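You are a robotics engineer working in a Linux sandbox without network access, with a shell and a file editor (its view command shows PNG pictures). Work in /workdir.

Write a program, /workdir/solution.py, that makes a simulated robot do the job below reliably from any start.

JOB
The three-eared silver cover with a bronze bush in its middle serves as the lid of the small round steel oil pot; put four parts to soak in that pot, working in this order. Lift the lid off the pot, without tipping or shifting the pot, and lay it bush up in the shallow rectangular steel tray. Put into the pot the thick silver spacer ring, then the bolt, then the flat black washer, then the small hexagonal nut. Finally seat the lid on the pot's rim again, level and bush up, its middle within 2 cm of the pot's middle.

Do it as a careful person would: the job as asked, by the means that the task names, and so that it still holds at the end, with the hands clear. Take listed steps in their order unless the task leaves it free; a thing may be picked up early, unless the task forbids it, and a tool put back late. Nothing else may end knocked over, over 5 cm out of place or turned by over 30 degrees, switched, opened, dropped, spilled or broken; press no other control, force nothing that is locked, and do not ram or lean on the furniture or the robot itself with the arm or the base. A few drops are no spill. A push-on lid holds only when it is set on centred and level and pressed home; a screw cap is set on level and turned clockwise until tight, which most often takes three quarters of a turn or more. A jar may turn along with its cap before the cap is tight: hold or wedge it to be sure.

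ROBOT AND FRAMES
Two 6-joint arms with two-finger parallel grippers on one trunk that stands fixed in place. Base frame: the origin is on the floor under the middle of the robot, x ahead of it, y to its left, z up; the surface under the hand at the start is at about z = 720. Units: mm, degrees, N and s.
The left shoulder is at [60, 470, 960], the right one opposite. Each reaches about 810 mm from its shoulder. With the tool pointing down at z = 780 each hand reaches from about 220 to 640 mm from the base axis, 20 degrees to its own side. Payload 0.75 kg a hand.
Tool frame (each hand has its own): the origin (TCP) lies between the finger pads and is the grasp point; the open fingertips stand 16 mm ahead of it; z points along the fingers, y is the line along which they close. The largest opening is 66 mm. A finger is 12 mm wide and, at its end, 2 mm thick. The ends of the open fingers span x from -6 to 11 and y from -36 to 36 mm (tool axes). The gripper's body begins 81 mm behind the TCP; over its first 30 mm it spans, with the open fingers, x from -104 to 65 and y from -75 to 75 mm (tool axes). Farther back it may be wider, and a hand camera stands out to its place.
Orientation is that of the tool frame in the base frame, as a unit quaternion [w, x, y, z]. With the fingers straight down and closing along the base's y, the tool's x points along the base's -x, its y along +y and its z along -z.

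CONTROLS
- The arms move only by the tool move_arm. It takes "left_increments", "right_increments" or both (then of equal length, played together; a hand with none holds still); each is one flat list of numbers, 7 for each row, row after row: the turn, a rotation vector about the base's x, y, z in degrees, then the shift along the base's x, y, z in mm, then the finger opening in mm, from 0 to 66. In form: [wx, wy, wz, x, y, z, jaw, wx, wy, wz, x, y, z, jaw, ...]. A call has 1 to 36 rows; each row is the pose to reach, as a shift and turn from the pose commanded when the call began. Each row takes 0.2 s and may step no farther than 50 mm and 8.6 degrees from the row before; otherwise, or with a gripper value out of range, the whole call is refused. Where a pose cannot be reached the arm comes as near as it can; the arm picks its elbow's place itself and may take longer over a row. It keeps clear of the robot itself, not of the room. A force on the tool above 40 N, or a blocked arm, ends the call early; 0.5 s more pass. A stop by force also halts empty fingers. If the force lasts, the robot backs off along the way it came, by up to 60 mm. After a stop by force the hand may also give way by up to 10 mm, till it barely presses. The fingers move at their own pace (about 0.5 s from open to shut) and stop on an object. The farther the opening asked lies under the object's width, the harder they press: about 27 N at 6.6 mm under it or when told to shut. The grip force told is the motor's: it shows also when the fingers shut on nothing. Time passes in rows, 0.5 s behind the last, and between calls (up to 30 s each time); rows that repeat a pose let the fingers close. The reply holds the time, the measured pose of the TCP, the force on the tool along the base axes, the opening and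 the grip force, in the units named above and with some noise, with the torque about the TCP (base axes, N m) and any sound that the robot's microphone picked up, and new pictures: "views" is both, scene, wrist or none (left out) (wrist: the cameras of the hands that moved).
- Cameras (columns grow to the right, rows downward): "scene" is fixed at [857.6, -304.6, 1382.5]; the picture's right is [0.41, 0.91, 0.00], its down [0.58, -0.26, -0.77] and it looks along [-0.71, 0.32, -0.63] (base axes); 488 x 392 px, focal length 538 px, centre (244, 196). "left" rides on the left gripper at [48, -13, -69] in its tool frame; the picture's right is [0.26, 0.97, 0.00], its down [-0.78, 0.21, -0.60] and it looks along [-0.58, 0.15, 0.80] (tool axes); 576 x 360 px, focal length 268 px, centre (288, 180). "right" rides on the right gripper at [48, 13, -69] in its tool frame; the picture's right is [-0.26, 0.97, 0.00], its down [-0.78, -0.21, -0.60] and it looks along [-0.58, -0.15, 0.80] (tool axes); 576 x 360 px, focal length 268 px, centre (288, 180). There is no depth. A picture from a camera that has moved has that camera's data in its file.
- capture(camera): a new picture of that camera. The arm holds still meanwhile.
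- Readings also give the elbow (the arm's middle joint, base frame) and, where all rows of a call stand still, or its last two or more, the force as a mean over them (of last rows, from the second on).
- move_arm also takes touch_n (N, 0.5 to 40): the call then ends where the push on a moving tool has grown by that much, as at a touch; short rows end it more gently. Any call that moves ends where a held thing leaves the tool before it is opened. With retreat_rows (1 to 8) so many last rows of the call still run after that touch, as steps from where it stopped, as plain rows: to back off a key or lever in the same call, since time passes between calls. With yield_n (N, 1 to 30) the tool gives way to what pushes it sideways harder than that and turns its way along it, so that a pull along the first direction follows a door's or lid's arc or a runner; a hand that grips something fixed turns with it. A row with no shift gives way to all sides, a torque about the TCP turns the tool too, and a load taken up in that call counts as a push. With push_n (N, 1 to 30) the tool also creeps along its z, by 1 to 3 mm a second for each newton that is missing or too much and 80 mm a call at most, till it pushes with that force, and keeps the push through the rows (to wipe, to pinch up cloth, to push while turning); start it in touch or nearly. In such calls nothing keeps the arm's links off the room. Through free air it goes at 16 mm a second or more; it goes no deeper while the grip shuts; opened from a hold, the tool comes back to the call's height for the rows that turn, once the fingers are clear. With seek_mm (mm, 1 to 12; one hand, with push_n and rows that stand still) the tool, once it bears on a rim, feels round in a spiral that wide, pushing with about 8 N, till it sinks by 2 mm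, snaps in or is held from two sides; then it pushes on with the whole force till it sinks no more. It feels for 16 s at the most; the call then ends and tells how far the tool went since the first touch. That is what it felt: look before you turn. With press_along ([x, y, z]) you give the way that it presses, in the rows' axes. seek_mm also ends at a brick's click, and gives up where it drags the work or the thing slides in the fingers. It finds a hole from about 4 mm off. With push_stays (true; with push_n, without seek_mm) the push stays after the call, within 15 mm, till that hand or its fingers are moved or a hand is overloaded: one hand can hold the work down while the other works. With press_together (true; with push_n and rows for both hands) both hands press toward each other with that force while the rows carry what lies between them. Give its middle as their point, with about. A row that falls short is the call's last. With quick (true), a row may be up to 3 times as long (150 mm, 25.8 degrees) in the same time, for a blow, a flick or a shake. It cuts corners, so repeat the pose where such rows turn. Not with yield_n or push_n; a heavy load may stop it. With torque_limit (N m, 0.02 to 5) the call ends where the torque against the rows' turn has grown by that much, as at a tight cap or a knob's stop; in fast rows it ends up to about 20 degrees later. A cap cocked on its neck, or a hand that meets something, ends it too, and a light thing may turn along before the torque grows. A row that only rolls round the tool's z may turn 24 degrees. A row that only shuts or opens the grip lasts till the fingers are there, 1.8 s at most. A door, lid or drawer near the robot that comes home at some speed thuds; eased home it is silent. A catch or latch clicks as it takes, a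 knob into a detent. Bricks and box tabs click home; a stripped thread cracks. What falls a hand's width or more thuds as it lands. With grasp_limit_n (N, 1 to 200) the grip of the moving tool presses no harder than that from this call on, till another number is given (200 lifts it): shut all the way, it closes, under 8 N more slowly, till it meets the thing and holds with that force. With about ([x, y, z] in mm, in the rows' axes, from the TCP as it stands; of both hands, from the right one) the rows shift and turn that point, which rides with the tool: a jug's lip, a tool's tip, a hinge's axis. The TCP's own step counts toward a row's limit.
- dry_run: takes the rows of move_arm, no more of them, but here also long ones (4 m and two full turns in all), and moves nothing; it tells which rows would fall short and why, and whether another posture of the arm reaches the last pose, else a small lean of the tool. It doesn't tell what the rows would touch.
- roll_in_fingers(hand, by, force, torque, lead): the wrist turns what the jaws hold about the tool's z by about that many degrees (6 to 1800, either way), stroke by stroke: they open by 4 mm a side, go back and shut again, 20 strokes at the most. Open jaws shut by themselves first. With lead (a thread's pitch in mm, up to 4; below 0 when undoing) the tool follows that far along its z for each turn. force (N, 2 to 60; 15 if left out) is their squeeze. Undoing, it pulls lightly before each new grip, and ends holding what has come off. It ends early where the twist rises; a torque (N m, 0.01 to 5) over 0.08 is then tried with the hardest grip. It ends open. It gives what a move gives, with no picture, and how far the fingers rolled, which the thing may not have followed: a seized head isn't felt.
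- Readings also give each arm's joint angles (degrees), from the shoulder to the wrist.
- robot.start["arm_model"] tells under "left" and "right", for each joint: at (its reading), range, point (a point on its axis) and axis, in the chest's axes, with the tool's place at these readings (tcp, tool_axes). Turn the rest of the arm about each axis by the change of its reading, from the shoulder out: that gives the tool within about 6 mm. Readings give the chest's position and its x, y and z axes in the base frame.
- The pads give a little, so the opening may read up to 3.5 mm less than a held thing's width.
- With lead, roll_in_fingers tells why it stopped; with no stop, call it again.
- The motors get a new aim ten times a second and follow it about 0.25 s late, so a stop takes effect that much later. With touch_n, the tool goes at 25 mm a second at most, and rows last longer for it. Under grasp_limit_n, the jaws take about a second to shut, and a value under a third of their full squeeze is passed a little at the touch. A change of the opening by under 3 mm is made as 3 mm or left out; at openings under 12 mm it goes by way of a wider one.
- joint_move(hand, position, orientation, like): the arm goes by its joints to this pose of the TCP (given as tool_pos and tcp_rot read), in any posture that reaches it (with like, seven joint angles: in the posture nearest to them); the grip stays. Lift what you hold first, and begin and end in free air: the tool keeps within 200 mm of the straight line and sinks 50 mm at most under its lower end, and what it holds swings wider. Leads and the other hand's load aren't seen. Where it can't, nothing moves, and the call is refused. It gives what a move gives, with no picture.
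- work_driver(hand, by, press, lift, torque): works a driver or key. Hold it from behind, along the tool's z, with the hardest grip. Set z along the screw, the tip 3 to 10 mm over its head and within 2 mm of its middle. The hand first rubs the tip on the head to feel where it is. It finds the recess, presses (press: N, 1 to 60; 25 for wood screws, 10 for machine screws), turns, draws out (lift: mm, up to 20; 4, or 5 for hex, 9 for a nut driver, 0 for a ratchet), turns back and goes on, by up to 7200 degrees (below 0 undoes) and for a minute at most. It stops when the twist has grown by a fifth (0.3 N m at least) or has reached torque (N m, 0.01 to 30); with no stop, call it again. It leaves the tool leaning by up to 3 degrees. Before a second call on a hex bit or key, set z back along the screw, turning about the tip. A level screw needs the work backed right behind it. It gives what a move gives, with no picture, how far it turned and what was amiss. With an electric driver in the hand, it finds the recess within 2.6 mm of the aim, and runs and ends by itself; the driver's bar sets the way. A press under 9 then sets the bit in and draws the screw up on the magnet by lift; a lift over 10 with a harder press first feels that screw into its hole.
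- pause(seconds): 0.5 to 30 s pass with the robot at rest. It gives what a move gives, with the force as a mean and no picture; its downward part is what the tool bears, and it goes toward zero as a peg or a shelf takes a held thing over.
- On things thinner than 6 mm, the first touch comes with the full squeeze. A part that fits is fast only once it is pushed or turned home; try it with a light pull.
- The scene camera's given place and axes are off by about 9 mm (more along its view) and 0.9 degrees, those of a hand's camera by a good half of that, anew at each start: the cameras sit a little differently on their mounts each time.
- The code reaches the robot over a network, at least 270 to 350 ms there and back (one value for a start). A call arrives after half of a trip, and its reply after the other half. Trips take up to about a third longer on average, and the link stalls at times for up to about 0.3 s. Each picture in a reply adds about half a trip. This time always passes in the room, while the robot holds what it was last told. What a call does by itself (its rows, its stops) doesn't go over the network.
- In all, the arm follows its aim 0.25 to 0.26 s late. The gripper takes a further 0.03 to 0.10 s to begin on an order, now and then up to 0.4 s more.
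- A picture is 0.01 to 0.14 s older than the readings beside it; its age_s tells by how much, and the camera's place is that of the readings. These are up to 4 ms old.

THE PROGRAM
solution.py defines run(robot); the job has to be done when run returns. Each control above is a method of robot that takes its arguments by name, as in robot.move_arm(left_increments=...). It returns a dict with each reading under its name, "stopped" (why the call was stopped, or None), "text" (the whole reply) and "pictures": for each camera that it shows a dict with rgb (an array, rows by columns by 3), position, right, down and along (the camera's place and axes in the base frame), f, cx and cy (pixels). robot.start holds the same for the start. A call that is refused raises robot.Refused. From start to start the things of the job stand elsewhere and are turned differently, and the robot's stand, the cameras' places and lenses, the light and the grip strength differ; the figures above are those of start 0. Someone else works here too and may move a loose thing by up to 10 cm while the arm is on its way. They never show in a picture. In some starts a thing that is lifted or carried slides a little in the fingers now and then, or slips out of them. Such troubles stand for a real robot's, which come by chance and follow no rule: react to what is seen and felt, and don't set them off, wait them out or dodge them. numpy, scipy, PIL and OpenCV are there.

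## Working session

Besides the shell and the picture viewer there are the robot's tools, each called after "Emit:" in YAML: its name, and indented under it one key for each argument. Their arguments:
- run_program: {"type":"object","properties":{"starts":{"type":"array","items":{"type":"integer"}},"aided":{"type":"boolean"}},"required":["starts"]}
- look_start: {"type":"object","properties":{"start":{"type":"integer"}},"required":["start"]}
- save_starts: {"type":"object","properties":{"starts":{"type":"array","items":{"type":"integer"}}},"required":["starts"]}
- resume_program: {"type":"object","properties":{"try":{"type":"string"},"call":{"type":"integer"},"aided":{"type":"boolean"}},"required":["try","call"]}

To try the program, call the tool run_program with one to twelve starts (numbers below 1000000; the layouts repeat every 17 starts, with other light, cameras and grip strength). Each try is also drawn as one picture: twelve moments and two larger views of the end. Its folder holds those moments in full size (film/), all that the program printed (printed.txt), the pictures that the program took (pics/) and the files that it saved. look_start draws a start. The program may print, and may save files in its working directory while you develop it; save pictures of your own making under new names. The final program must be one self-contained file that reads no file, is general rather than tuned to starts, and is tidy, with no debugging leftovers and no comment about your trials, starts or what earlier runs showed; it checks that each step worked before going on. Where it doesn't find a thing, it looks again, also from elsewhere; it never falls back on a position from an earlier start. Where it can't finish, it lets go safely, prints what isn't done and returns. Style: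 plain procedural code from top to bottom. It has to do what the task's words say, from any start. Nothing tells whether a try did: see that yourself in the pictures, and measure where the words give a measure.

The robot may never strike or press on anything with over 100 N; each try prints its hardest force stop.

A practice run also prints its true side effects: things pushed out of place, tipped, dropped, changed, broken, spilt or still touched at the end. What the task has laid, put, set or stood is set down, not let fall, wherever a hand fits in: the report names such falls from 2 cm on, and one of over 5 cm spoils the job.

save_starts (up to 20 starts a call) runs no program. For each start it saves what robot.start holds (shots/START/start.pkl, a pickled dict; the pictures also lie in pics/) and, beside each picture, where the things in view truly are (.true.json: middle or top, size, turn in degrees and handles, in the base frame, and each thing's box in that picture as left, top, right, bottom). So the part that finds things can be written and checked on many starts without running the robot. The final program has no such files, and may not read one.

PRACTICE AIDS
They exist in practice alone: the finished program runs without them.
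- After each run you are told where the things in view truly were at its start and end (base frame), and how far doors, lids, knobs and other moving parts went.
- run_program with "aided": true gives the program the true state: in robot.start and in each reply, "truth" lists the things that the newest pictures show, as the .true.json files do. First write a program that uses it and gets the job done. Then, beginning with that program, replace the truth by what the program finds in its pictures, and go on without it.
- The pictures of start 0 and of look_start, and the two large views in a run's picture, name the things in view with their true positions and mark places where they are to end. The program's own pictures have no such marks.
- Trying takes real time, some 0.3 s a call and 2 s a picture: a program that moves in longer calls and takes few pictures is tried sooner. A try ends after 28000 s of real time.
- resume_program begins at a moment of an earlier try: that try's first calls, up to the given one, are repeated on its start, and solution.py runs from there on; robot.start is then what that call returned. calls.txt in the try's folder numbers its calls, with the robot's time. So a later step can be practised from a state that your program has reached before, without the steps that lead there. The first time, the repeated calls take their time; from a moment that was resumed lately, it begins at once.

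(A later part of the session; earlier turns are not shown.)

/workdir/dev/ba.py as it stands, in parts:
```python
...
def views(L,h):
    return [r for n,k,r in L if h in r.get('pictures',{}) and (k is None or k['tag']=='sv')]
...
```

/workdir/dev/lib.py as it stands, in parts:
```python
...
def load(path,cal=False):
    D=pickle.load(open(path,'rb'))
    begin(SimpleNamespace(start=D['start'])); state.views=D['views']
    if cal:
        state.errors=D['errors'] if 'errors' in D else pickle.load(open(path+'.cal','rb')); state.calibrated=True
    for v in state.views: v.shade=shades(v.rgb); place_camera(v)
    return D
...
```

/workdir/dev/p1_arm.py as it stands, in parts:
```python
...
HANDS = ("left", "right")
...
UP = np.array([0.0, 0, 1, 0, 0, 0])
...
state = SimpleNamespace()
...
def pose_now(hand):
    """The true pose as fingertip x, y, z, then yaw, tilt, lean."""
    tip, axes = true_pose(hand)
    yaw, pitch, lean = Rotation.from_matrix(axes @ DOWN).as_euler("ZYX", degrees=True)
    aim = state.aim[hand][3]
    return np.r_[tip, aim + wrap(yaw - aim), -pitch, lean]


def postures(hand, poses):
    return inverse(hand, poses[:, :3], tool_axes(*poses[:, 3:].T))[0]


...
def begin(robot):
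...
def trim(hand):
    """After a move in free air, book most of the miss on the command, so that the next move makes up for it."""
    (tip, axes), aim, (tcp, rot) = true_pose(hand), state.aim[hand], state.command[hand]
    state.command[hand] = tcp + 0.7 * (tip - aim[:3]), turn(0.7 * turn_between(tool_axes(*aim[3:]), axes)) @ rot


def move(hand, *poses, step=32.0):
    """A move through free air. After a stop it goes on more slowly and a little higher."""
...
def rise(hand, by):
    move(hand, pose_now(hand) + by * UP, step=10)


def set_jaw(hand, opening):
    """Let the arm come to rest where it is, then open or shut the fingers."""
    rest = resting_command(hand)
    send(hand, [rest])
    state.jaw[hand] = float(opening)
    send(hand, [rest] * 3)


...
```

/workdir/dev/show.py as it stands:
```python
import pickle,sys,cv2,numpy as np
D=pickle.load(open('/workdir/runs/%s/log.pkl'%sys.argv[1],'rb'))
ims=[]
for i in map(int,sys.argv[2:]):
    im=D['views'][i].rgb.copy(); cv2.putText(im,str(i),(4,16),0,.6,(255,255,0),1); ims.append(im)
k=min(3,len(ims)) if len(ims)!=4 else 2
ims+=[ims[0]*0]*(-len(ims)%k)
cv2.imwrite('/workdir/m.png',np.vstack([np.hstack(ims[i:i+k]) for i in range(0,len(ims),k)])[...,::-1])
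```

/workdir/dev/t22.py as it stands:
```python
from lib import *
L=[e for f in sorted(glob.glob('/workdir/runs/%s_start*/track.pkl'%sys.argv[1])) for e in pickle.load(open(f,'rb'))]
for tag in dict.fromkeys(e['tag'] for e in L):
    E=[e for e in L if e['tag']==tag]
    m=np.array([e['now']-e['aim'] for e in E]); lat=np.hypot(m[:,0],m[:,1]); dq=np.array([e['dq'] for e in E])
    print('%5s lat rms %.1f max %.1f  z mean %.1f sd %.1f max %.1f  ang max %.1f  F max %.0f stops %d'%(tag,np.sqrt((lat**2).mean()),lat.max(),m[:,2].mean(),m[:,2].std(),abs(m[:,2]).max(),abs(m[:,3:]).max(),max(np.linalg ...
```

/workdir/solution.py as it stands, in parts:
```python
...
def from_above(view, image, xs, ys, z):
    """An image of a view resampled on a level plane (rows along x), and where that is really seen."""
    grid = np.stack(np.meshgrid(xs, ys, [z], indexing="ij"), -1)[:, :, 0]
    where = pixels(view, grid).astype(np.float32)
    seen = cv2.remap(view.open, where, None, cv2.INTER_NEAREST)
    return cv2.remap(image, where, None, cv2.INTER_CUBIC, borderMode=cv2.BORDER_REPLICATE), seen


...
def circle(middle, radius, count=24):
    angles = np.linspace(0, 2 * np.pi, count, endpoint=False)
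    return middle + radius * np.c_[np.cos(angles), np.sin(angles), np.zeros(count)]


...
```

```bash
cd /workdir && cut -c1-150 runs/010_start0/trace.txt | tail -n +8; cat runs/010_start0/printed.txt
```

```text
 45  98.5 allowed left [398.6 -43.2 778.5 -70.   12.    0. ] -> True 
 47 136.8 lower left [394.7 -32.5 833.2 -70.   12.    0. ] -> 4.2 miss [ 1.6 -2.   4.2] w 65.9 F [-1.  3.  5.]
 48 136.8 look left take view 20
 48 136.8 find lid [1] [398.6 -43.2 768. ] 30 768.0 -> lid[397.9 -44.  768. ] y0 s0.66 
 49 140.0 lower left [396.4 -39.7 800.9 -70.   12.    0. ] -> 1.4 miss [ 0.1 -1.   1.4] w 65.9 F [-10.  16.   4.]
 50 140.0 look left take view 21
 50 140.0 find lid [1] [397.9 -44.  768. ] 30 768.0 -> lid[398.6 -43.7 768. ] y0 s0.73 
 51 142.9 lower left [398.6 -43.7 779.4 -70.   12.    0. ] -> -0.6 miss [-0.3 -0.6 -0.6] w 65.9 F [-18.  25.   2.]
 53 145.8 set_jaw left 0 -> None miss [-0.5  0.2 -0.4] w 49.7 F [  6. -10.   1.]
 54 145.8    truth bearing end cover [398.0, -38.0, 789.0] yaw -90.0 tilt 1
 54 147.7 rise left 15 -> None miss [-1.6  2.  -5.9] w 49.7 F [ -2.   1. -12.]
 54 147.7 take left lid [398.6 -43.2 778.5 -70.   12.    0. ] -> True 
 55 147.7 look left transfer view 22
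 56 147.7    truth bearing end cover [313.0, 227.0, 805.0] yaw -101.0 tilt 0
 56 154.2 carry left [314.1 223.6 732.  -80.   12.    0. ] -> None miss [-0.4  0.7  1.6] w 49.7 F [ 11. -10.  -8.]
 57 154.2 look left transfer view 23
 58 154.2    truth bearing end cover [312.0, 228.0, 737.0] yaw -101.0 tilt 0
 58 158.6 lower left [314.1 223.6 737.  -80.   12.    0. ] -> 1.1 miss [-1.9  1.5  1.1] w 49.7 F [-0.  1.  5.]
 59 158.6    truth bearing end cover [317.0, 223.0, 734.0] yaw -101.0 tilt 0
 59 160.3 lower left [314.1 223.6 732.7 -80.   12.    0. ] -> 2.2 miss [ 3.3 -3.7  2.2] w 49.6 F [-6.  4.  9.]
 60 162.0 lower left [314.1 223.6 728.3 -80.   12.    0. ] -> 5.9 miss [ 4.3 -4.2  5.9] w 49.6 F [ 4. -4. 17.]
 60 162.0 feel_down left [314.1 223.6 724.  -80.   12.    0. ] -> True 
 61 162.0 look left transfer view 24
 63 165.4 set_jaw left 66 -> None miss [ 4.7 -4.6  6.3] w 65.9 F [ 1.  0. -4.]
 64 168.1 rise left 45 -> None miss [ 5.3 -3.1  3.5] w 65.9 F [  3.  -1. -11.]
 66 169.8 look left transfer view 25
 68 174.3 look left look_round view 26
 70 179.7 look left look_round view 27
 70 179.7 transfer lid [314.1 223.6 721. ] -> None 
 71 179.7 allowed right [323.1 -95.7 728.   70.    0.    0. ] -> True 
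 74 193.3 lower right [323.1 -95.7 783.   70.    0.    0. ] -> 0.1 miss [-0.2 -1.6  0.1] w 60.1 F [1. 3. 6.]
 75 193.3 look right take view 28
 75 193.3 find spacer [1] [323.1 -95.7 718. ] 30 718.0 -> spacer[323.1 -95.8 718. ] y0 s0.56 
 76 196.6 lower right [323.1 -95.8 750.   70.    0.    0. ] -> -1.0 miss [ 0.3 -0.5 -1. ] w 60.1 F [3. 4. 5.]
 77 196.6 look right take view 29
 77 196.6 find spacer [1] [323.1 -95.8 718. ] 30 718.0 -> spacer[323.1 -95.8 718. ] y0 s0.56 
 78 199.2 lower right [323.1 -95.8 728.   70.    0.    0. ] -> -0.3 miss [-1.  -1.4 -0.3] w 60.1 F [ -6. -11.   7.]
 80 202.4 set_jaw right 0 -> None miss [ 0.1  0.3 -0.2] w 38.4 F [2. 5. 1.]
 81 202.4    truth steel spacer [325.0, -94.0, 739.0] yaw 92.0 tilt 0
 81 204.3 rise right 15 -> None miss [-0.7 -1.5 -4.3] w 38.4 F [  6.   8. -11.]
 81 204.3 take right spacer [323.1 -95.7 728.   70.    0.    0. ] -> True 
 82 204.3 look right transfer view 30
 82 204.3 seat_in_pot spacer [398.6 -43.2 731.   90.    0.    0. ] 730.7 -> [398.6 -44.2 753.7  90.    0.    0. ] 
 83 204.3    truth steel spacer [401.0, -39.0, 806.0] yaw 112.0 tilt 0
 83 208.8 carry right [398.6 -44.2 753.7  90.    0.    0. ] -> None miss [1.5 0.8 2. ] w 38.4 F [-14. -20.  -0.]
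 84 208.8 look right transfer view 31
 85 208.8    truth steel spacer [399.0, -39.0, 782.0] yaw 112.0 tilt 0
 85 211.8 lower right [398.6 -44.2 781.7  90.    0.    0. ] -> -0.8 miss [-0.6  1.  -0.8] w 38.4 F [-2. -3.  3.]
 86 211.8 look right transfer view 32
 87 211.8    truth steel spacer [400.0, -39.0, 780.0] yaw 112.0 tilt 0
 87 213.9 lower right [398.6 -44.2 777.7  90.    0.    0. ] -> 1.1 miss [0.8 1.5 1.1] w 38.4 F [-16. -21.   1.]
 88 213.9    truth steel spacer [400.0, -43.0, 773.0] yaw 112.0 tilt 1
 88 215.6 lower right [398.6 -44.2 773.7  90.    0.    0. ] -> -1.7 miss [ 0.3 -2.6 -1.7] w 38.4 F [4. 6. 3.]
 89 215.6    truth steel spacer [399.0, -38.0, 772.0] yaw 113.0 tilt 0
 89 217.0 lower right [398.6 -44.2 769.7  90.    0.    0. ] -> 1.5 miss [0.  2.5 1.5] w 38.4 F [-15. -19.   2.]
 90 217.0    truth steel spacer [400.0, -41.0, 767.0] yaw 112.0 tilt 1
 90 218.7 lower right [398.6 -44.2 765.7  90.    0.    0. ] -> 0.3 miss [ 0.4 -0.8  0.3] w 38.4 F [2. 2. 4.]
 91 218.7    truth steel spacer [399.0, -41.0, 762.0] yaw 112.0 tilt 0
 91 220.2 lower right [398.6 -44.2 761.7  90.    0.    0. ] -> -0.1 miss [ 0.1 -0.8 -0.1] w 38.4 F [4. 4. 5.]
 92 220.2    truth steel spacer [400.0, -39.0, 760.0] yaw 112.0 tilt 0
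 92 221.7 lower right [398.6 -44.2 757.7  90.    0.    0. ] -> 0.7 miss [0.2 0.9 0.7] w 38.4 F [-5. -8.  4.]
 93 221.7    truth steel spacer [399.0, -40.0, 754.0] yaw 112.0 tilt 0
 93 223.2 lower right [398.6 -44.2 753.7  90.    0.    0. ] -> -1.1 miss [-0.7 -0.1 -1.1] w 38.4 F [4. 5. 4.]
 93 223.2 feel_down right [398.6 -44.2 753.7  90.    0.    0. ] -> False 
 94 223.2 look right transfer view 33
 96 224.8    truth steel spacer [399.0, -41.0, 732.0] yaw 112.0 tilt 0
 96 226.5 set_jaw right 47 -> None miss [ 0.3 -0.  -1.6] w 47.5 F [ 9. 12. -2.]
 97 229.2 rise right 45 -> None miss [ 0.2 -0.5  1.5] w 47.5 F [ -1.  -2. -10.]
 99 230.9 look right transfer view 34
101 235.2 look right look_round view 35
103 240.1 look right look_round view 36
103 240.1 transfer spacer [398.6 -43.2 721. ] -> None 
104 240.1 allowed right [ 322.7 -325.   719.5  103.5   -6.     0. ] -> True 
106 253.2 lower right [ 321.4 -319.4  774.6  103.5   -6.     0. ] -> -0.2 miss [ 0.3  0.8 -0.2] w 26.0 F [2. 2. 7.]
107 253.2 look right take view 37
107 253.2 find bolt [1] [ 322.7 -325.   718. ] 30 718.0 -> bolt[ 322.9 -323.8  718. ] y284 s0.56 
108 256.6 lower right [ 322.3 -321.6  741.8  103.5   -6.     0. ] -> 0.8 miss [-1.  -0.5  0.8] w 26.0 F [2. 2. 6.]
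109 256.6 look right take view 38
109 256.6 find bolt [1] [ 322.9 -323.8  718. ] 30 718.0 -> bolt[ 322.9 -323.1  718. ] y284 s0.52 
110 259.6 lower right [ 322.9 -323.1  719.9  103.5   -6.     0. ] -> 1.4 miss [1.1 0.5 1.4] w 26.5 F [-8. -4. 10.]
112 262.4 set_jaw right 0 -> None miss [0.9 0.6 1.5] w 8.5 F [-2. -0.  2.]
113 262.4    truth bolt [327.0, -323.0, 741.0] yaw -77.0 tilt 1
113 264.3 rise right 15 -> None miss [-1.3 -0.  -2.8] w 8.5 F [  8.   6. -13.]
113 264.3 take right bolt [ 322.7 -325.   719.5  103.5   -6.     0. ] -> True 
114 264.3 look right transfer view 39
114 264.3 seat_in_pot bolt [398.6 -43.2 736.5  90.   -3.    0. ] 738.4 -> [398.6 -43.2 738.4  90.   -3.    0. ] 
115 264.3    truth bolt [398.0, -43.0, 805.0] yaw -90.0 tilt 3
115 271.4 carry right [398.6 -43.2 738.4  90.   -3.    0. ] -> None miss [-0.9 -0.3  0. ] w 8.5 F [-16. -22.   1.]
116 271.4 look right transfer view 40
117 271.4    truth bolt [398.0, -46.0, 781.0] yaw -91.0 tilt 2
117 274.0 lower right [398.6 -43.2 775.4  90.   -3.    0. ] -> -3.5 miss [-1.4 -3.  -3.5] w 8.5 F [-14. -18.   3.]
118 274.0 look right transfer view 41
119 274.0    truth bolt [399.0, -41.0, 781.0] yaw -91.0 tilt 4
119 276.1 lower right [398.6 -43.2 771.3  90.   -3.    0. ] -> 0.8 miss [0.9 2.7 0.8] w 8.5 F [ 9. 13. -6.]
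120 276.1    truth bolt [399.0, -42.0, 777.0] yaw -91.0 tilt 3
120 277.8 lower right [398.6 -43.2 767.2  90.   -3.    0. ] -> 0.8 miss [0.5 1.3 0.8] w 8.5 F [4. 7. 5.]
121 277.8    truth bolt [399.0, -43.0, 773.0] yaw -90.0 tilt 3
121 279.2 lower right [398.6 -43.2 763.1  90.   -3.    0. ] -> 1.3 miss [0.3 0.3 1.3] w 8.5 F [3. 5. 5.]
122 279.2    truth bolt [399.0, -44.0, 768.0] yaw -91.0 tilt 3
122 280.9 lower right [398.6 -43.2 759.   90.   -3.    0. ] -> 0.4 miss [-0.3 -0.3  0.4] w 8.5 F [2. 2. 5.]
123 280.9    truth bolt [399.0, -42.0, 765.0] yaw -90.0 tilt 3
123 282.4 lower right [398.6 -43.2 754.8  90.   -3.    0. ] -> 1.6 miss [0.2 0.8 1.6] w 8.5 F [-14. -20.   4.]
124 282.4    truth bolt [399.0, -43.0, 760.0] yaw -90.0 tilt 3
124 284.0 lower right [398.6 -43.2 750.7  90.   -3.    0. ] -> 0.9 miss [ 0.  -0.2  0.9] w 8.5 F [3. 5. 4.]
125 284.0    truth bolt [400.0, -43.0, 755.0] yaw -91.0 tilt 3
125 285.6 lower right [398.6 -43.2 746.6  90.   -3.    0. ] -> -0.3 miss [ 1.4  0.4 -0.3] w 8.5 F [-14. -20.   4.]
126 285.6    truth bolt [397.0, -44.0, 750.0] yaw -90.0 tilt 3
126 287.1 lower right [398.6 -43.2 742.5  90.   -3.    0. ] -> -1.4 miss [-1.7 -0.8 -1.4] w 8.5 F [-0. -1.  4.]
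127 287.1    truth bolt [400.0, -43.0, 749.0] yaw -90.0 tilt 3
127 288.6 lower right [398.6 -43.2 738.4  90.   -3.    0. ] -> 1.7 miss [1.6 0.3 1.7] w 8.5 F [-14. -22.   6.]
127 288.6 feel_down right [398.6 -43.2 738.4  90.   -3.    0. ] -> False 
128 288.6 look right transfer view 42
130 290.2    truth bolt [402.0, -42.0, 747.0] yaw -89.0 tilt 13
130 291.9 set_jaw right 15 -> None miss [2.3 0.4 1.5] w 15.4 F [ 9. 12. -1.]
131 294.5 rise right 45 -> None miss [ 0.1  0.8 -1.4] w 15.5 F [ 1.  2. -9.]
133 296.2 look right transfer view 43
135 300.7 look right look_round view 44
137 306.1 look right look_round view 45
137 306.1 transfer bolt [398.6 -43.2 735. ] -> None 
138 306.1 allowed right [ 258.8 -214.7  718.    10.     0.     0. ] -> True 
140 315.3 lower right [ 258.8 -214.7  773.    10.     0.     0. ] -> 0.5 miss [-1.9 -0.4  0.5] w 40.0 F [2. 1. 8.]
141 315.3 look right take view 46
141 315.3 find washer [1] [ 258.8 -214.7  718. ] 30 718.0 -> washer[ 257.6 -214.2  718. ] y0 s0.69 
142 318.5 lower right [ 257.6 -214.2  740.    10.     0.     0. ] -> -1.1 miss [-0.5 -2.2 -1.1] w 40.0 F [-2. -2.  6.]
143 318.5 look right take view 47
143 318.5 find washer [1] [ 257.6 -214.2  718. ] 30 718.0 -> washer[ 257.3 -214.4  718. ] y0 s0.70 
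144 321.2 lower right [ 257.3 -214.4  718.    10.     0.     0. ] -> 2.8 miss [2.  1.8 2.8] w 40.0 F [ -9. -12.  14.]
145 322.9 lower right [ 257.3 -214.4  714.    10.     0.     0. ] -> 6.9 miss [1.9 2.3 6.9] w 40.9 F [-4. -5. 29.]
145 322.9 feel_down right [ 257.3 -214.4  710.    10.     0.     0. ] -> True 
147 324.0    truth black steel washer [261.0, -211.0, 722.0] yaw 48.0 tilt 1
147 325.7 set_jaw right 0 -> None miss [2.1 4.3 7.5] w 23.5 F [-4. -4.  2.]
148 325.7    truth black steel washer [262.0, -210.0, 736.0] yaw 48.0 tilt 1
148 327.6 rise right 15 -> None miss [ 0.5  0.5 -0.6] w 23.5 F [  6.   7. -11.]
148 327.6 take right washer [ 258.8 -214.7  718.    10.     0.     0. ] -> True 
149 327.6 look right transfer view 48
149 327.6 seat_in_pot washer [398.6 -43.2 735.   50.    0.    0. ] 738.4 -> [397.6 -44.2 741.4  50.    0.    0. ] 
150 327.6    truth black steel washer [402.0, -43.0, 800.0] yaw 88.0 tilt 0
150 333.6 carry right [397.6 -44.2 741.4  50.    0.    0. ] -> None miss [4.4 0.4 1.8] w 23.5 F [-16. -22.   1.]
151 333.6 look right transfer view 49
152 333.6    truth black steel washer [396.0, -41.0, 776.0] yaw 88.0 tilt 1
152 336.6 lower right [397.6 -44.2 775.4  50.    0.    0. ] -> -1.3 miss [-1.9  2.3 -1.3] w 23.5 F [5. 5. 5.]
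153 336.6 look right transfer view 50
154 336.6    truth black steel washer [398.0, -44.0, 773.0] yaw 88.0 tilt 0
154 338.6 lower right [397.6 -44.2 771.2  50.    0.    0. ] -> 0.4 miss [0.1 0.  0.4] w 23.5 F [3. 7. 5.]
155 338.6    truth black steel washer [398.0, -43.0, 769.0] yaw 88.0 tilt 1
155 340.1 lower right [397.6 -44.2 766.9  50.    0.    0. ] -> 0.8 miss [0.5 0.2 0.8] w 23.5 F [-14. -19.   4.]
156 340.1    truth black steel washer [396.0, -43.0, 763.0] yaw 88.0 tilt 0
156 341.6 lower right [397.6 -44.2 762.7  50.    0.    0. ] -> -1.3 miss [-1.8  0.5 -1.3] w 23.5 F [-1. -1.  5.]
157 341.6    truth black steel washer [399.0, -44.0, 761.0] yaw 88.0 tilt 1
157 343.1 lower right [397.6 -44.2 758.4  50.    0.    0. ] -> 0.8 miss [ 1.7 -0.2  0.8] w 23.5 F [-14. -17.   4.]
158 343.1    truth black steel washer [397.0, -44.0, 755.0] yaw 88.0 tilt 0
158 344.7 lower right [397.6 -44.2 754.2  50.    0.    0. ] -> -0.4 miss [-0.6 -0.5 -0.4] w 23.5 F [4. 4. 5.]
159 344.7    truth black steel washer [399.0, -44.0, 752.0] yaw 88.0 tilt 0
159 346.3 lower right [397.6 -44.2 749.9  50.    0.    0. ] -> 0.6 miss [ 1.1 -0.5  0.6] w 23.5 F [-14. -18.   4.]
160 347.8 lower right [397.6 -44.2 745.7  50.    0.    0. ] -> 3.6 miss [1.1 0.4 3.6] w 23.5 F [13. 14. 11.]
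160 347.8 feel_down right [397.6 -44.2 741.4  50.    0.    0. ] -> True 
161 347.8 look right transfer view 51
162 347.8    truth black steel washer [397.0, -44.0, 751.0] yaw 87.0 tilt 1
163 349.6    truth black steel washer [390.0, -44.0, 747.0] yaw 85.0 tilt 25
163 351.1 set_jaw right 30 -> None miss [-0.1 -0.3  3.9] w 30.5 F [ -8. -12.  -2.]
164 353.8 rise right 45 -> None miss [-0.6  0.7 -0.4] w 30.5 F [ 0.  0. -8.]
166 355.6 look right transfer view 52
168 359.3 look right look_round view 53
170 364.8 look right look_round view 54
170 364.8 transfer washer [398.6 -43.2 735. ] -> None 
171 364.8 allowed right [288.9  66.5 719.  100.    6.    0. ] -> True 
174 380.8 lower right [289.9  60.8 774.1 100.    6.    0. ] -> 0.9 miss [0.1 0.7 0.9] w 31.5 F [ -8. -24.   4.]
175 380.8 look right take view 55
175 380.8 find nut [1] [288.9  66.5 718. ] 30 718.0 -> nut[289.7  68.2 718. ] y48 s0.81 
176 384.1 lower right [290.4  66.  741.3 107.5   6.    0. ] -> 0.6 miss [-1.3 -0.9  0.6] w 31.5 F [-10. -25.   5.]
177 384.1 look right take view 56
177 384.1 find nut [1] [289.7  68.2 718. ] 30 718.0 -> nut[289.8  67.3 718. ] y20 s0.71 
177 384.1 take right nut [288.9  66.5 719.  100.    6.    0. ] -> False 
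179 389.3 look right look_round view 57
181 393.4 look right look_round view 58
183 399.5 look right look_round view 59
183 399.5 find nut [3] [289.8  67.3 718. ] 130 718.0 -> nut[289.5  67.9 718. ] y50 s0.77 
184 399.5 allowed right [289.5  67.9 719.   50.    6.    0. ] -> True 
186 412.4 lower right [285.8  63.5 774.1  50.    6.    0. ] -> 0.9 miss [0.  1.9 0.9] w 31.5 F [ -5. -13.   4.]
187 412.4 look right take view 60
187 412.4 find nut [1] [289.5  67.9 718. ] 30 718.0 -> nut[290.  68. 718.] y45 s0.77 
188 415.9 lower right [288.4  66.4 741.3  45.    6.    0. ] -> -0.4 miss [ 0.2 -0.8 -0.4] w 31.5 F [ -8. -24.   4.]
189 415.9 look right take view 61
189 415.9 find nut [1] [290.  68. 718.] 30 718.0 -> nut[290.1  68.3 718. ] y18 s0.80 
189 415.9 take right nut [289.5  67.9 719.   50.    6.    0. ] -> False 
191 420.6 look right look_round view 62
193 424.6 look right look_round view 63
195 430.7 look right look_round view 64
195 430.7 find nut [3] [290.1  68.3 718. ] 130 718.0 -> nut[289.5  68.  718. ] y50 s0.75 
196 430.7 allowed right [289.5  68.  719.   50.    6.    0. ] -> True 
198 443.1 lower right [285.8  63.6 774.1  50.    6.    0. ] -> -2.2 miss [-0.7 -1.4 -2.2] w 31.5 F [-1. -2.  4.]
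199 443.1 look right take view 65
199 443.1 find nut [1] [289.5  68.  718. ] 30 718.0 -> nut[289.7  68.  718. ] y42 s0.77 
200 446.2 lower right [288.   66.4 741.3  42.5   6.    0. ] -> 1.3 miss [0.  1.4 1.3] w 31.5 F [ -8. -24.   6.]
201 446.2 look right take view 66
201 446.2 find nut [1] [289.7  68.  718. ] 30 718.0 -> nut[290.1  68.2 718. ] y20 s0.80 
201 446.2 take right nut [289.5  68.  719.   50.    6.    0. ] -> False 
203 451.0 look right look_round view 67
205 455.1 look right look_round view 68
207 461.1 look right look_round view 69
207 461.1 find nut [3] [290.1  68.2 718. ] 130 718.0 -> nut[289.6  67.8 718. ] y50 s0.76 
208 461.1 allowed right [289.6  67.8 719.   50.    6.    0. ] -> True 
210 472.7 lower right [285.9  63.4 774.1  50.    6.    0. ] -> 0.7 miss [0.1 2.4 0.7] w 31.5 F [-10. -26.   2.]
211 472.7 look right take view 70
211 472.7 find nut [1] [289.6  67.8 718. ] 30 718.0 -> nut[289.8  68.1 718. ] y42 s0.76 
212 476.0 lower right [288.1  66.6 741.3  42.5   6.    0. ] -> 0.3 miss [-1.4 -0.1  0.3] w 31.5 F [-10. -25.   5.]
213 476.0 look right take view 71
213 476.0 find nut [1] [289.8  68.1 718. ] 30 718.0 -> nut[290.   68.4 718. ] y20 s0.79 
213 476.0 take right nut [289.6  67.8 719.   50.    6.    0. ] -> False 
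215 480.6 look right look_round view 72
217 484.8 look right look_round view 73
219 490.9 look right look_round view 74
219 490.9 find nut [3] [290.   68.4 718. ] 130 718.0 -> nut[289.6  67.9 718. ] y48 s0.77 
Traceback (most recent call last):
  File "solution.py", line 969, in run
    _run(R())
    ~~~~^^^^^
  File "solution.py", line 908, in run
    transfer(name, pot + [0, 0, FLOOR + height])
    ~~~~~~~~^^^^^^^^^^^^^^^^^^^^^^^^^^^^^^^^^^^^
  File "solution.py", line 932, in g
    r = f(*a, **k)
  File "solution.py", line 871, in transfer
    raise RuntimeError("not taken")
RuntimeError: not taken
```

```bash
cd /workdir && python3 dev/show.py 010_start0 23 31 33 40 42 43 49 52 56
```

```text
(no output)
```

View /workdir/m.png

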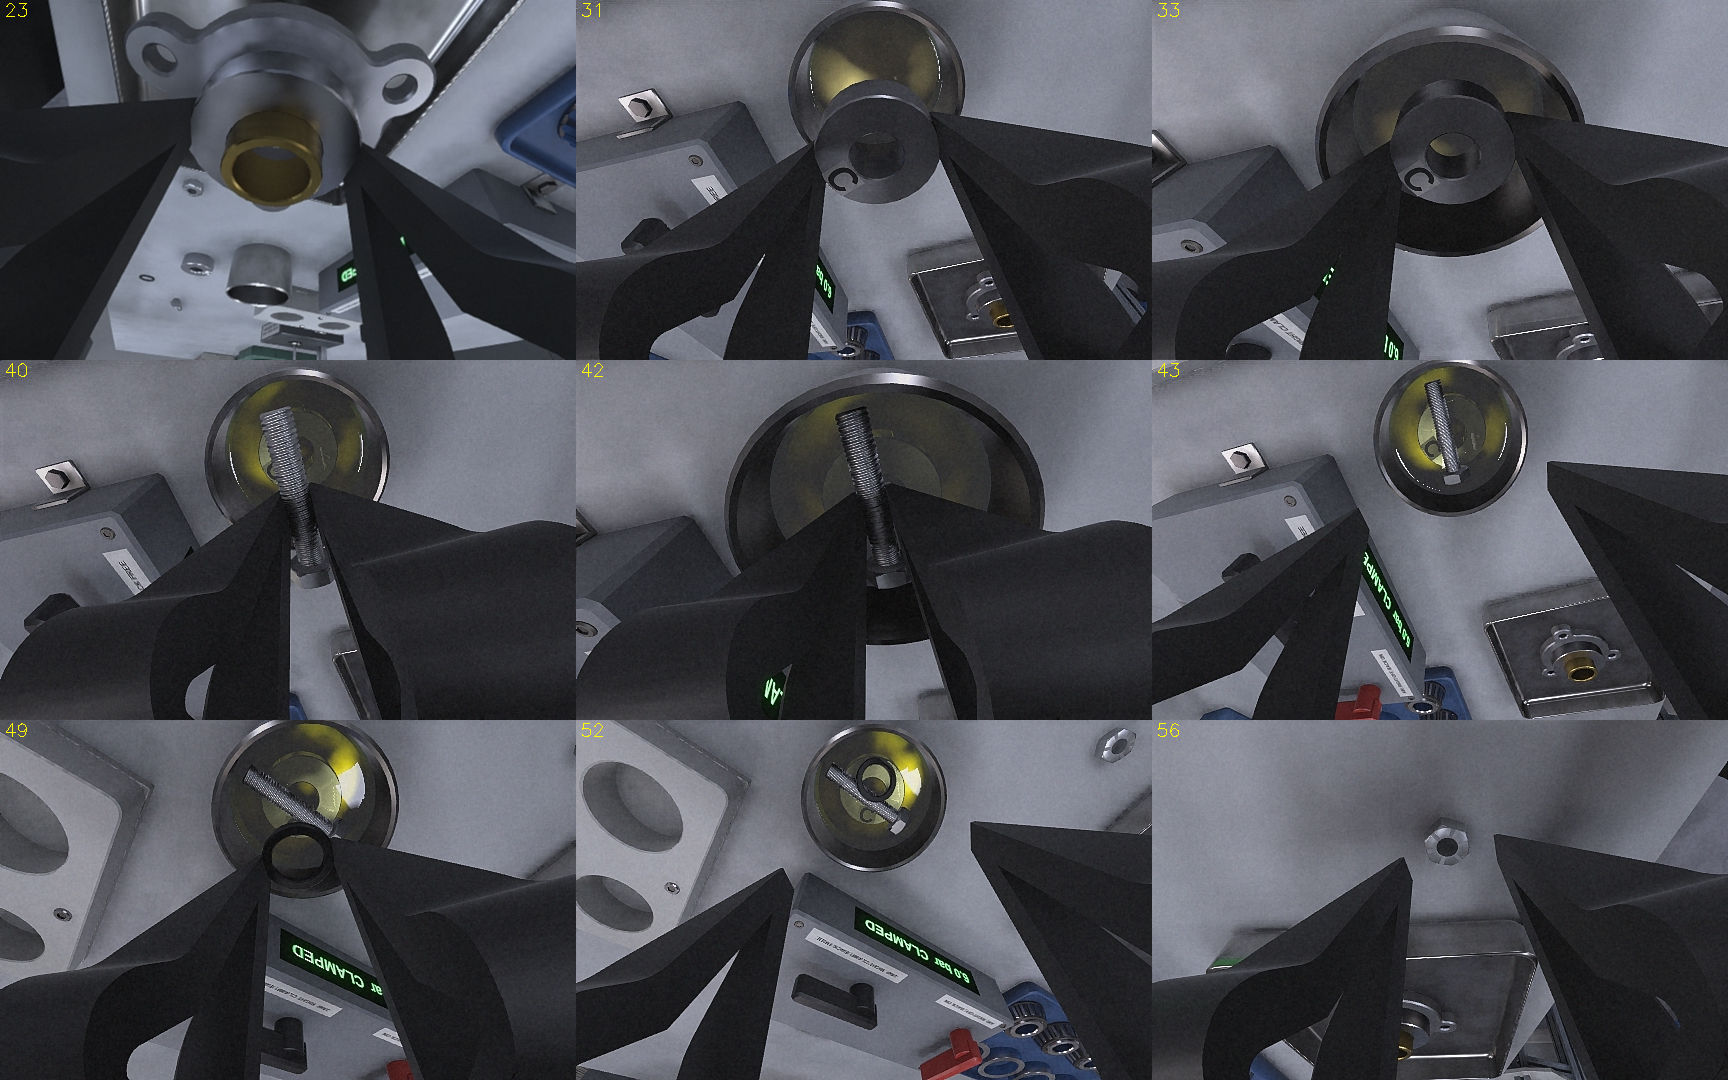

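```bash
cd /workdir && sed -i 's/> 0.06$/> DEAD/; s/tcp + 0.7 \* (tip - aim\[:3\]), turn(0.7 \* /tcp + GAIN * (tip - aim[:3]), turn(GAIN * /' dev/p1_arm.py && cat > dev/exp_track.py <<'EOF'

import pickle
def run(robot):
    global FRICTION, DEAD, GAIN
    DEAD,GAIN=.1,.7
    begin(robot)
    L=[]
    rng=np.random.default_rng(1)
    def note(hand,tag):
        L.append(dict(hand=hand,tag='%d %s'%(k,tag),aim=state.aim[hand].copy(),now=pose_now(hand),F=state.reply[hand+'_force'],stop=state.reply['stopped'],
             dq=np.diff(postures(hand,np.array([state.aim[hand],pose_now(hand)])),axis=0)[0]))
    M={'right':np.ones(6),'left':np.array([1.,-1,1,-1,1,-1])}
    for hand in HANDS: move(hand,np.array((320,-330,980,0,0,0))*M[hand])
    SETS=[([.17,.5,.48,.17,.23,.2],.06,.7),([.1,.5,.36,.12,.17,.13],.12,.7),([.1,.5,.36,.12,.17,.13],.2,.4),([.05,.5,.25,.05,.1,.05],.12,.5),([.14,.5,.42,.15,.2,.16],.3,.5)]
    for hand,m in M.items():
      for k,(F,DEAD,GAIN) in enumerate(SETS):
        FRICTION=np.array(F)
        for base in [(400,-40,815,70,9,0),(310,-230,815,20,0,0),(300,0,815,90,0,0)]:
            p=np.array(base)*m
            move(hand,p+85*UP); 
            move(hand,p+55*UP,step=10); note(hand,'d55')
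            p[:2]+=rng.uniform(-2,2,2)
            move(hand,p+22*UP,step=10); note(hand,'d22')
            for z in (17.5,13,8.5,4,0):
                move(hand,p+z*UP,step=8); note(hand,'step')
            set_jaw(hand,66); note(hand,'jaw')
            rise(hand,15); note(hand,'u15')
            rise(hand,60)
      move(hand,np.array((320,-330,980,0,0,0))*m)
    pickle.dump(L,open('track.pkl','wb'))
EOF
cat dev/p1_arm.py dev/exp_track.py > solution.py
cat > dev/t24.py <<'EOF'
from lib import *
D=load('/workdir/runs/010_start0/log.pkl',True); P=D['things']['pot'].place; print(P,D['bench'])
a=np.arange(-55,55,.25); ims=[]
for i,z in ((34,50),(43,50),(52,50),(35,50),(34,20),(52,30),(56,0),(55,0)):
    v=state.views[i]; c=P if i<55 else D['things']['nut'].place; k=1 if i<55 else .3
    t,_=from_above(v,v.rgb,c[0]+a*k,c[1]+a*k,P[2]+(z if i<55 else 7)); t=t.copy()
    if i<55:
        for r in (36,40):
            for an in np.arange(0,6.28,.2): cv2.circle(t,(int(220+r*4*np.cos(an)),int(220+r*4*np.sin(an))),1,(255,0,0),-1)
    ims.append(t)
cv2.imwrite('/workdir/m.png',np.vstack([np.hstack(ims[:4]),np.hstack(ims[4:])])[...,::-1])
EOF
cd dev && python3 t24.py
```

```text
[398.6  -43.22 717.96] 717.9607704056062
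```

View /workdir/m.png

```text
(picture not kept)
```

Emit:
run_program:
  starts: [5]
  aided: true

```text
start 5: the program ran to its end; ended at 703 s after 364 calls; force stops 0; side effects: none; picture: runs/011_start5/film.png
truly, at the start (base frame, mm): bearing end cover middle [400.0, -50.0, 780.0], turned -90.0 degrees; steel drip tray top [413.0, 115.0, 723.0], turned 90.0 degrees; steel spacer middle [337.0, -269.0, 728.0], turned -81.0 degrees; assembly oil pot middle [400.0, -50.0, 745.0], turned -90.0 degrees; bolt middle [269.0, -332.0, 729.0], turned 179.0 degrees; black steel washer middle [256.0, -268.0, 721.0], turned -46.0 degrees; nut middle [309.0, -67.0, 724.0], turned -131.0 degrees; bronze bush middle [400.0, -50.0, 791.0], slid to 0.0 (shut 0.0, open 11.0); steel drip tray middle [413.0, 115.0, 732.0], turned 90.0 degrees; gauge power key middle [628.0, -430.0, 855.0], slid to -0.0 (shut 0.0, open 2.0); red air valve middle [596.0, 70.0, 794.0], turned to 90.0 degrees (shut 0.0, open 90.0); black clamp lever middle [580.0, -71.0, 794.0], turned to 0.0 degrees (shut 0.0, open 90.0); gauge lifting lever middle [645.0, -474.0, 858.0], turned to -0.0 degrees (shut 0.0, open 60.0); gauge plunger middle [640.0, -430.0, 801.0], slid to -0.0 (shut 0.0, open 37.0); taper roller bearing middle [510.0, 270.0, 735.0], turned 0.0 degrees; bearing outer ring middle [605.0, 268.0, 732.0], turned -90.0 degrees
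truly, at the end (base frame, mm): bearing end cover middle [400.0, -50.0, 780.0], turned -90.0 degrees; steel drip tray top [413.0, 115.0, 723.0], turned 90.0 degrees; steel spacer middle [337.0, -269.0, 728.0], turned -81.0 degrees; assembly oil pot middle [400.0, -50.0, 745.0], turned -90.0 degrees; bolt middle [269.0, -332.0, 729.0], turned 179.0 degrees; black steel washer middle [256.0, -268.0, 721.0], turned -46.0 degrees; nut middle [309.0, -67.0, 724.0], turned -131.0 degrees; taper roller bearing middle [510.0, 270.0, 735.0], turned 0.0 degrees; gauge power key middle [628.0, -430.0, 855.0], slid to -0.0 (shut 0.0, open 2.0); steel drip tray middle [413.0, 115.0, 732.0], turned 90.0 degrees; bronze bush middle [400.0, -50.0, 791.0], slid to 0.0 (shut 0.0, open 11.0); blue parts tray middle [560.0, 390.0, 729.0], turned -90.0 degrees; gauge lifting lever middle [645.0, -474.0, 858.0], turned to -0.0 degrees (shut 0.0, open 60.0); gauge plunger middle [640.0, -430.0, 801.0], slid to -0.0 (shut 0.0, open 37.0); bearing outer ring middle [605.0, 348.0, 732.0], turned -90.0 degrees; bearing outer ring middle [605.0, 268.0, 732.0], turned -90.0 degrees
truly, parts that move: bronze bush slides from 0 (shut) to 11 (open) mm: 0 at the start, 0 to 0 on the way, 0 at the end; gauge power key slides from 0 (shut) to 2 (open) mm: -0 at the start, -0 to -0 on the way, -0 at the end; red air valve turns from 0 (shut) to 90 (open) degrees: 90 at the start, 90 to 90 on the way, 90 at the end; black clamp lever turns from 0 (shut) to 90 (open) degrees: 0 at the start, 0 to 0 on the way, 0 at the end; gauge lifting lever turns from 0 (shut) to 60 (open) degrees: -0 at the start, -0 to -0 on the way, -0 at the end; gauge plunger slides from 0 (shut) to 37 (open) mm: -0 at the start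, -0 to -0 on the way, -0 at the end
```

```bash
cd /workdir/dev && python3 t22.py 011 | cut -c1-90
```

```text
0 d55 lat rms 1.0 max 1.6  z mean -1.7 sd 0.8 max 3.0  ang max 0.5  F max 7 stops 0 dq [-0
0 d22 lat rms 0.8 max 1.2  z mean -0.1 sd 0.9 max 1.5  ang max 0.3  F max 7 stops 0 dq [ 0
0 step lat rms 1.6 max 3.5  z mean -0.2 sd 1.4 max 3.6  ang max 0.6  F max 21 stops 0 dq [
0 jaw lat rms 2.0 max 3.6  z mean -0.3 sd 1.6 max 2.6  ang max 0.6  F max 10 stops 0 dq [ 
0 u15 lat rms 2.4 max 3.6  z mean 1.9 sd 1.4 max 4.4  ang max 0.4  F max 9 stops 0 dq [ 0.
1 d55 lat rms 1.1 max 1.5  z mean -0.6 sd 1.1 max 2.1  ang max 0.3  F max 8 stops 0 dq [-0
1 d22 lat rms 1.1 max 1.6  z mean 0.3 sd 0.6 max 0.9  ang max 0.3  F max 7 stops 0 dq [ 0.
1 step lat rms 1.1 max 3.0  z mean 0.0 sd 1.2 max 3.0  ang max 0.5  F max 18 stops 0 dq [-
1 jaw lat rms 1.1 max 2.0  z mean 0.8 sd 1.9 max 3.1  ang max 0.3  F max 12 stops 0 dq [ 0
1 u15 lat rms 1.3 max 1.5  z mean -0.0 sd 1.3 max 2.6  ang max 0.3  F max 10 stops 0 dq [ 
2 d55 lat rms 1.1 max 2.0  z mean 0.2 sd 0.8 max 1.3  ang max 0.3  F max 7 stops 0 dq [ 0.
2 d22 lat rms 1.1 max 1.7  z mean -0.3 sd 1.1 max 2.1  ang max 0.5  F max 7 stops 0 dq [-0
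2 step lat rms 1.2 max 2.3  z mean -0.0 sd 1.3 max 3.4  ang max 0.6  F max 20 stops 0 dq [
2 jaw lat rms 0.8 max 1.1  z mean -0.8 sd 1.2 max 3.0  ang max 0.4  F max 12 stops 0 dq [ 
2 u15 lat rms 1.4 max 1.9  z mean 0.5 sd 1.9 max 3.4  ang max 0.4  F max 10 stops 0 dq [ 0
3 d55 lat rms 1.1 max 1.7  z mean 1.1 sd 0.9 max 2.4  ang max 0.5  F max 7 stops 0 dq [-0.
3 d22 lat rms 1.1 max 2.1  z mean -0.9 sd 1.5 max 3.7  ang max 0.3  F max 9 stops 0 dq [-0
3 step lat rms 0.9 max 1.8  z mean 0.0 sd 1.1 max 2.6  ang max 0.4  F max 20 stops 0 dq [ 
3 jaw lat rms 1.0 max 1.8  z mean -0.2 sd 1.7 max 2.7  ang max 0.3  F max 9 stops 0 dq [ 0
3 u15 lat rms 1.5 max 2.2  z mean -0.4 sd 2.2 max 3.3  ang max 0.6  F max 13 stops 0 dq [ 
4 d55 lat rms 1.1 max 1.7  z mean -0.8 sd 1.8 max 3.1  ang max 0.3  F max 7 stops 0 dq [-0
4 d22 lat rms 1.3 max 1.7  z mean 0.2 sd 0.7 max 1.1  ang max 0.3  F max 8 stops 0 dq [ 0.
4 step lat rms 1.5 max 2.6  z mean -0.1 sd 2.3 max 4.8  ang max 0.5  F max 16 stops 0 dq [
4 jaw lat rms 1.7 max 2.3  z mean -0.8 sd 2.3 max 3.8  ang max 0.5  F max 9 stops 0 dq [ 0
4 u15 lat rms 0.8 max 1.2  z mean 0.5 sd 1.4 max 3.0  ang max 0.3  F max 10 stops 0 dq [ 0
```

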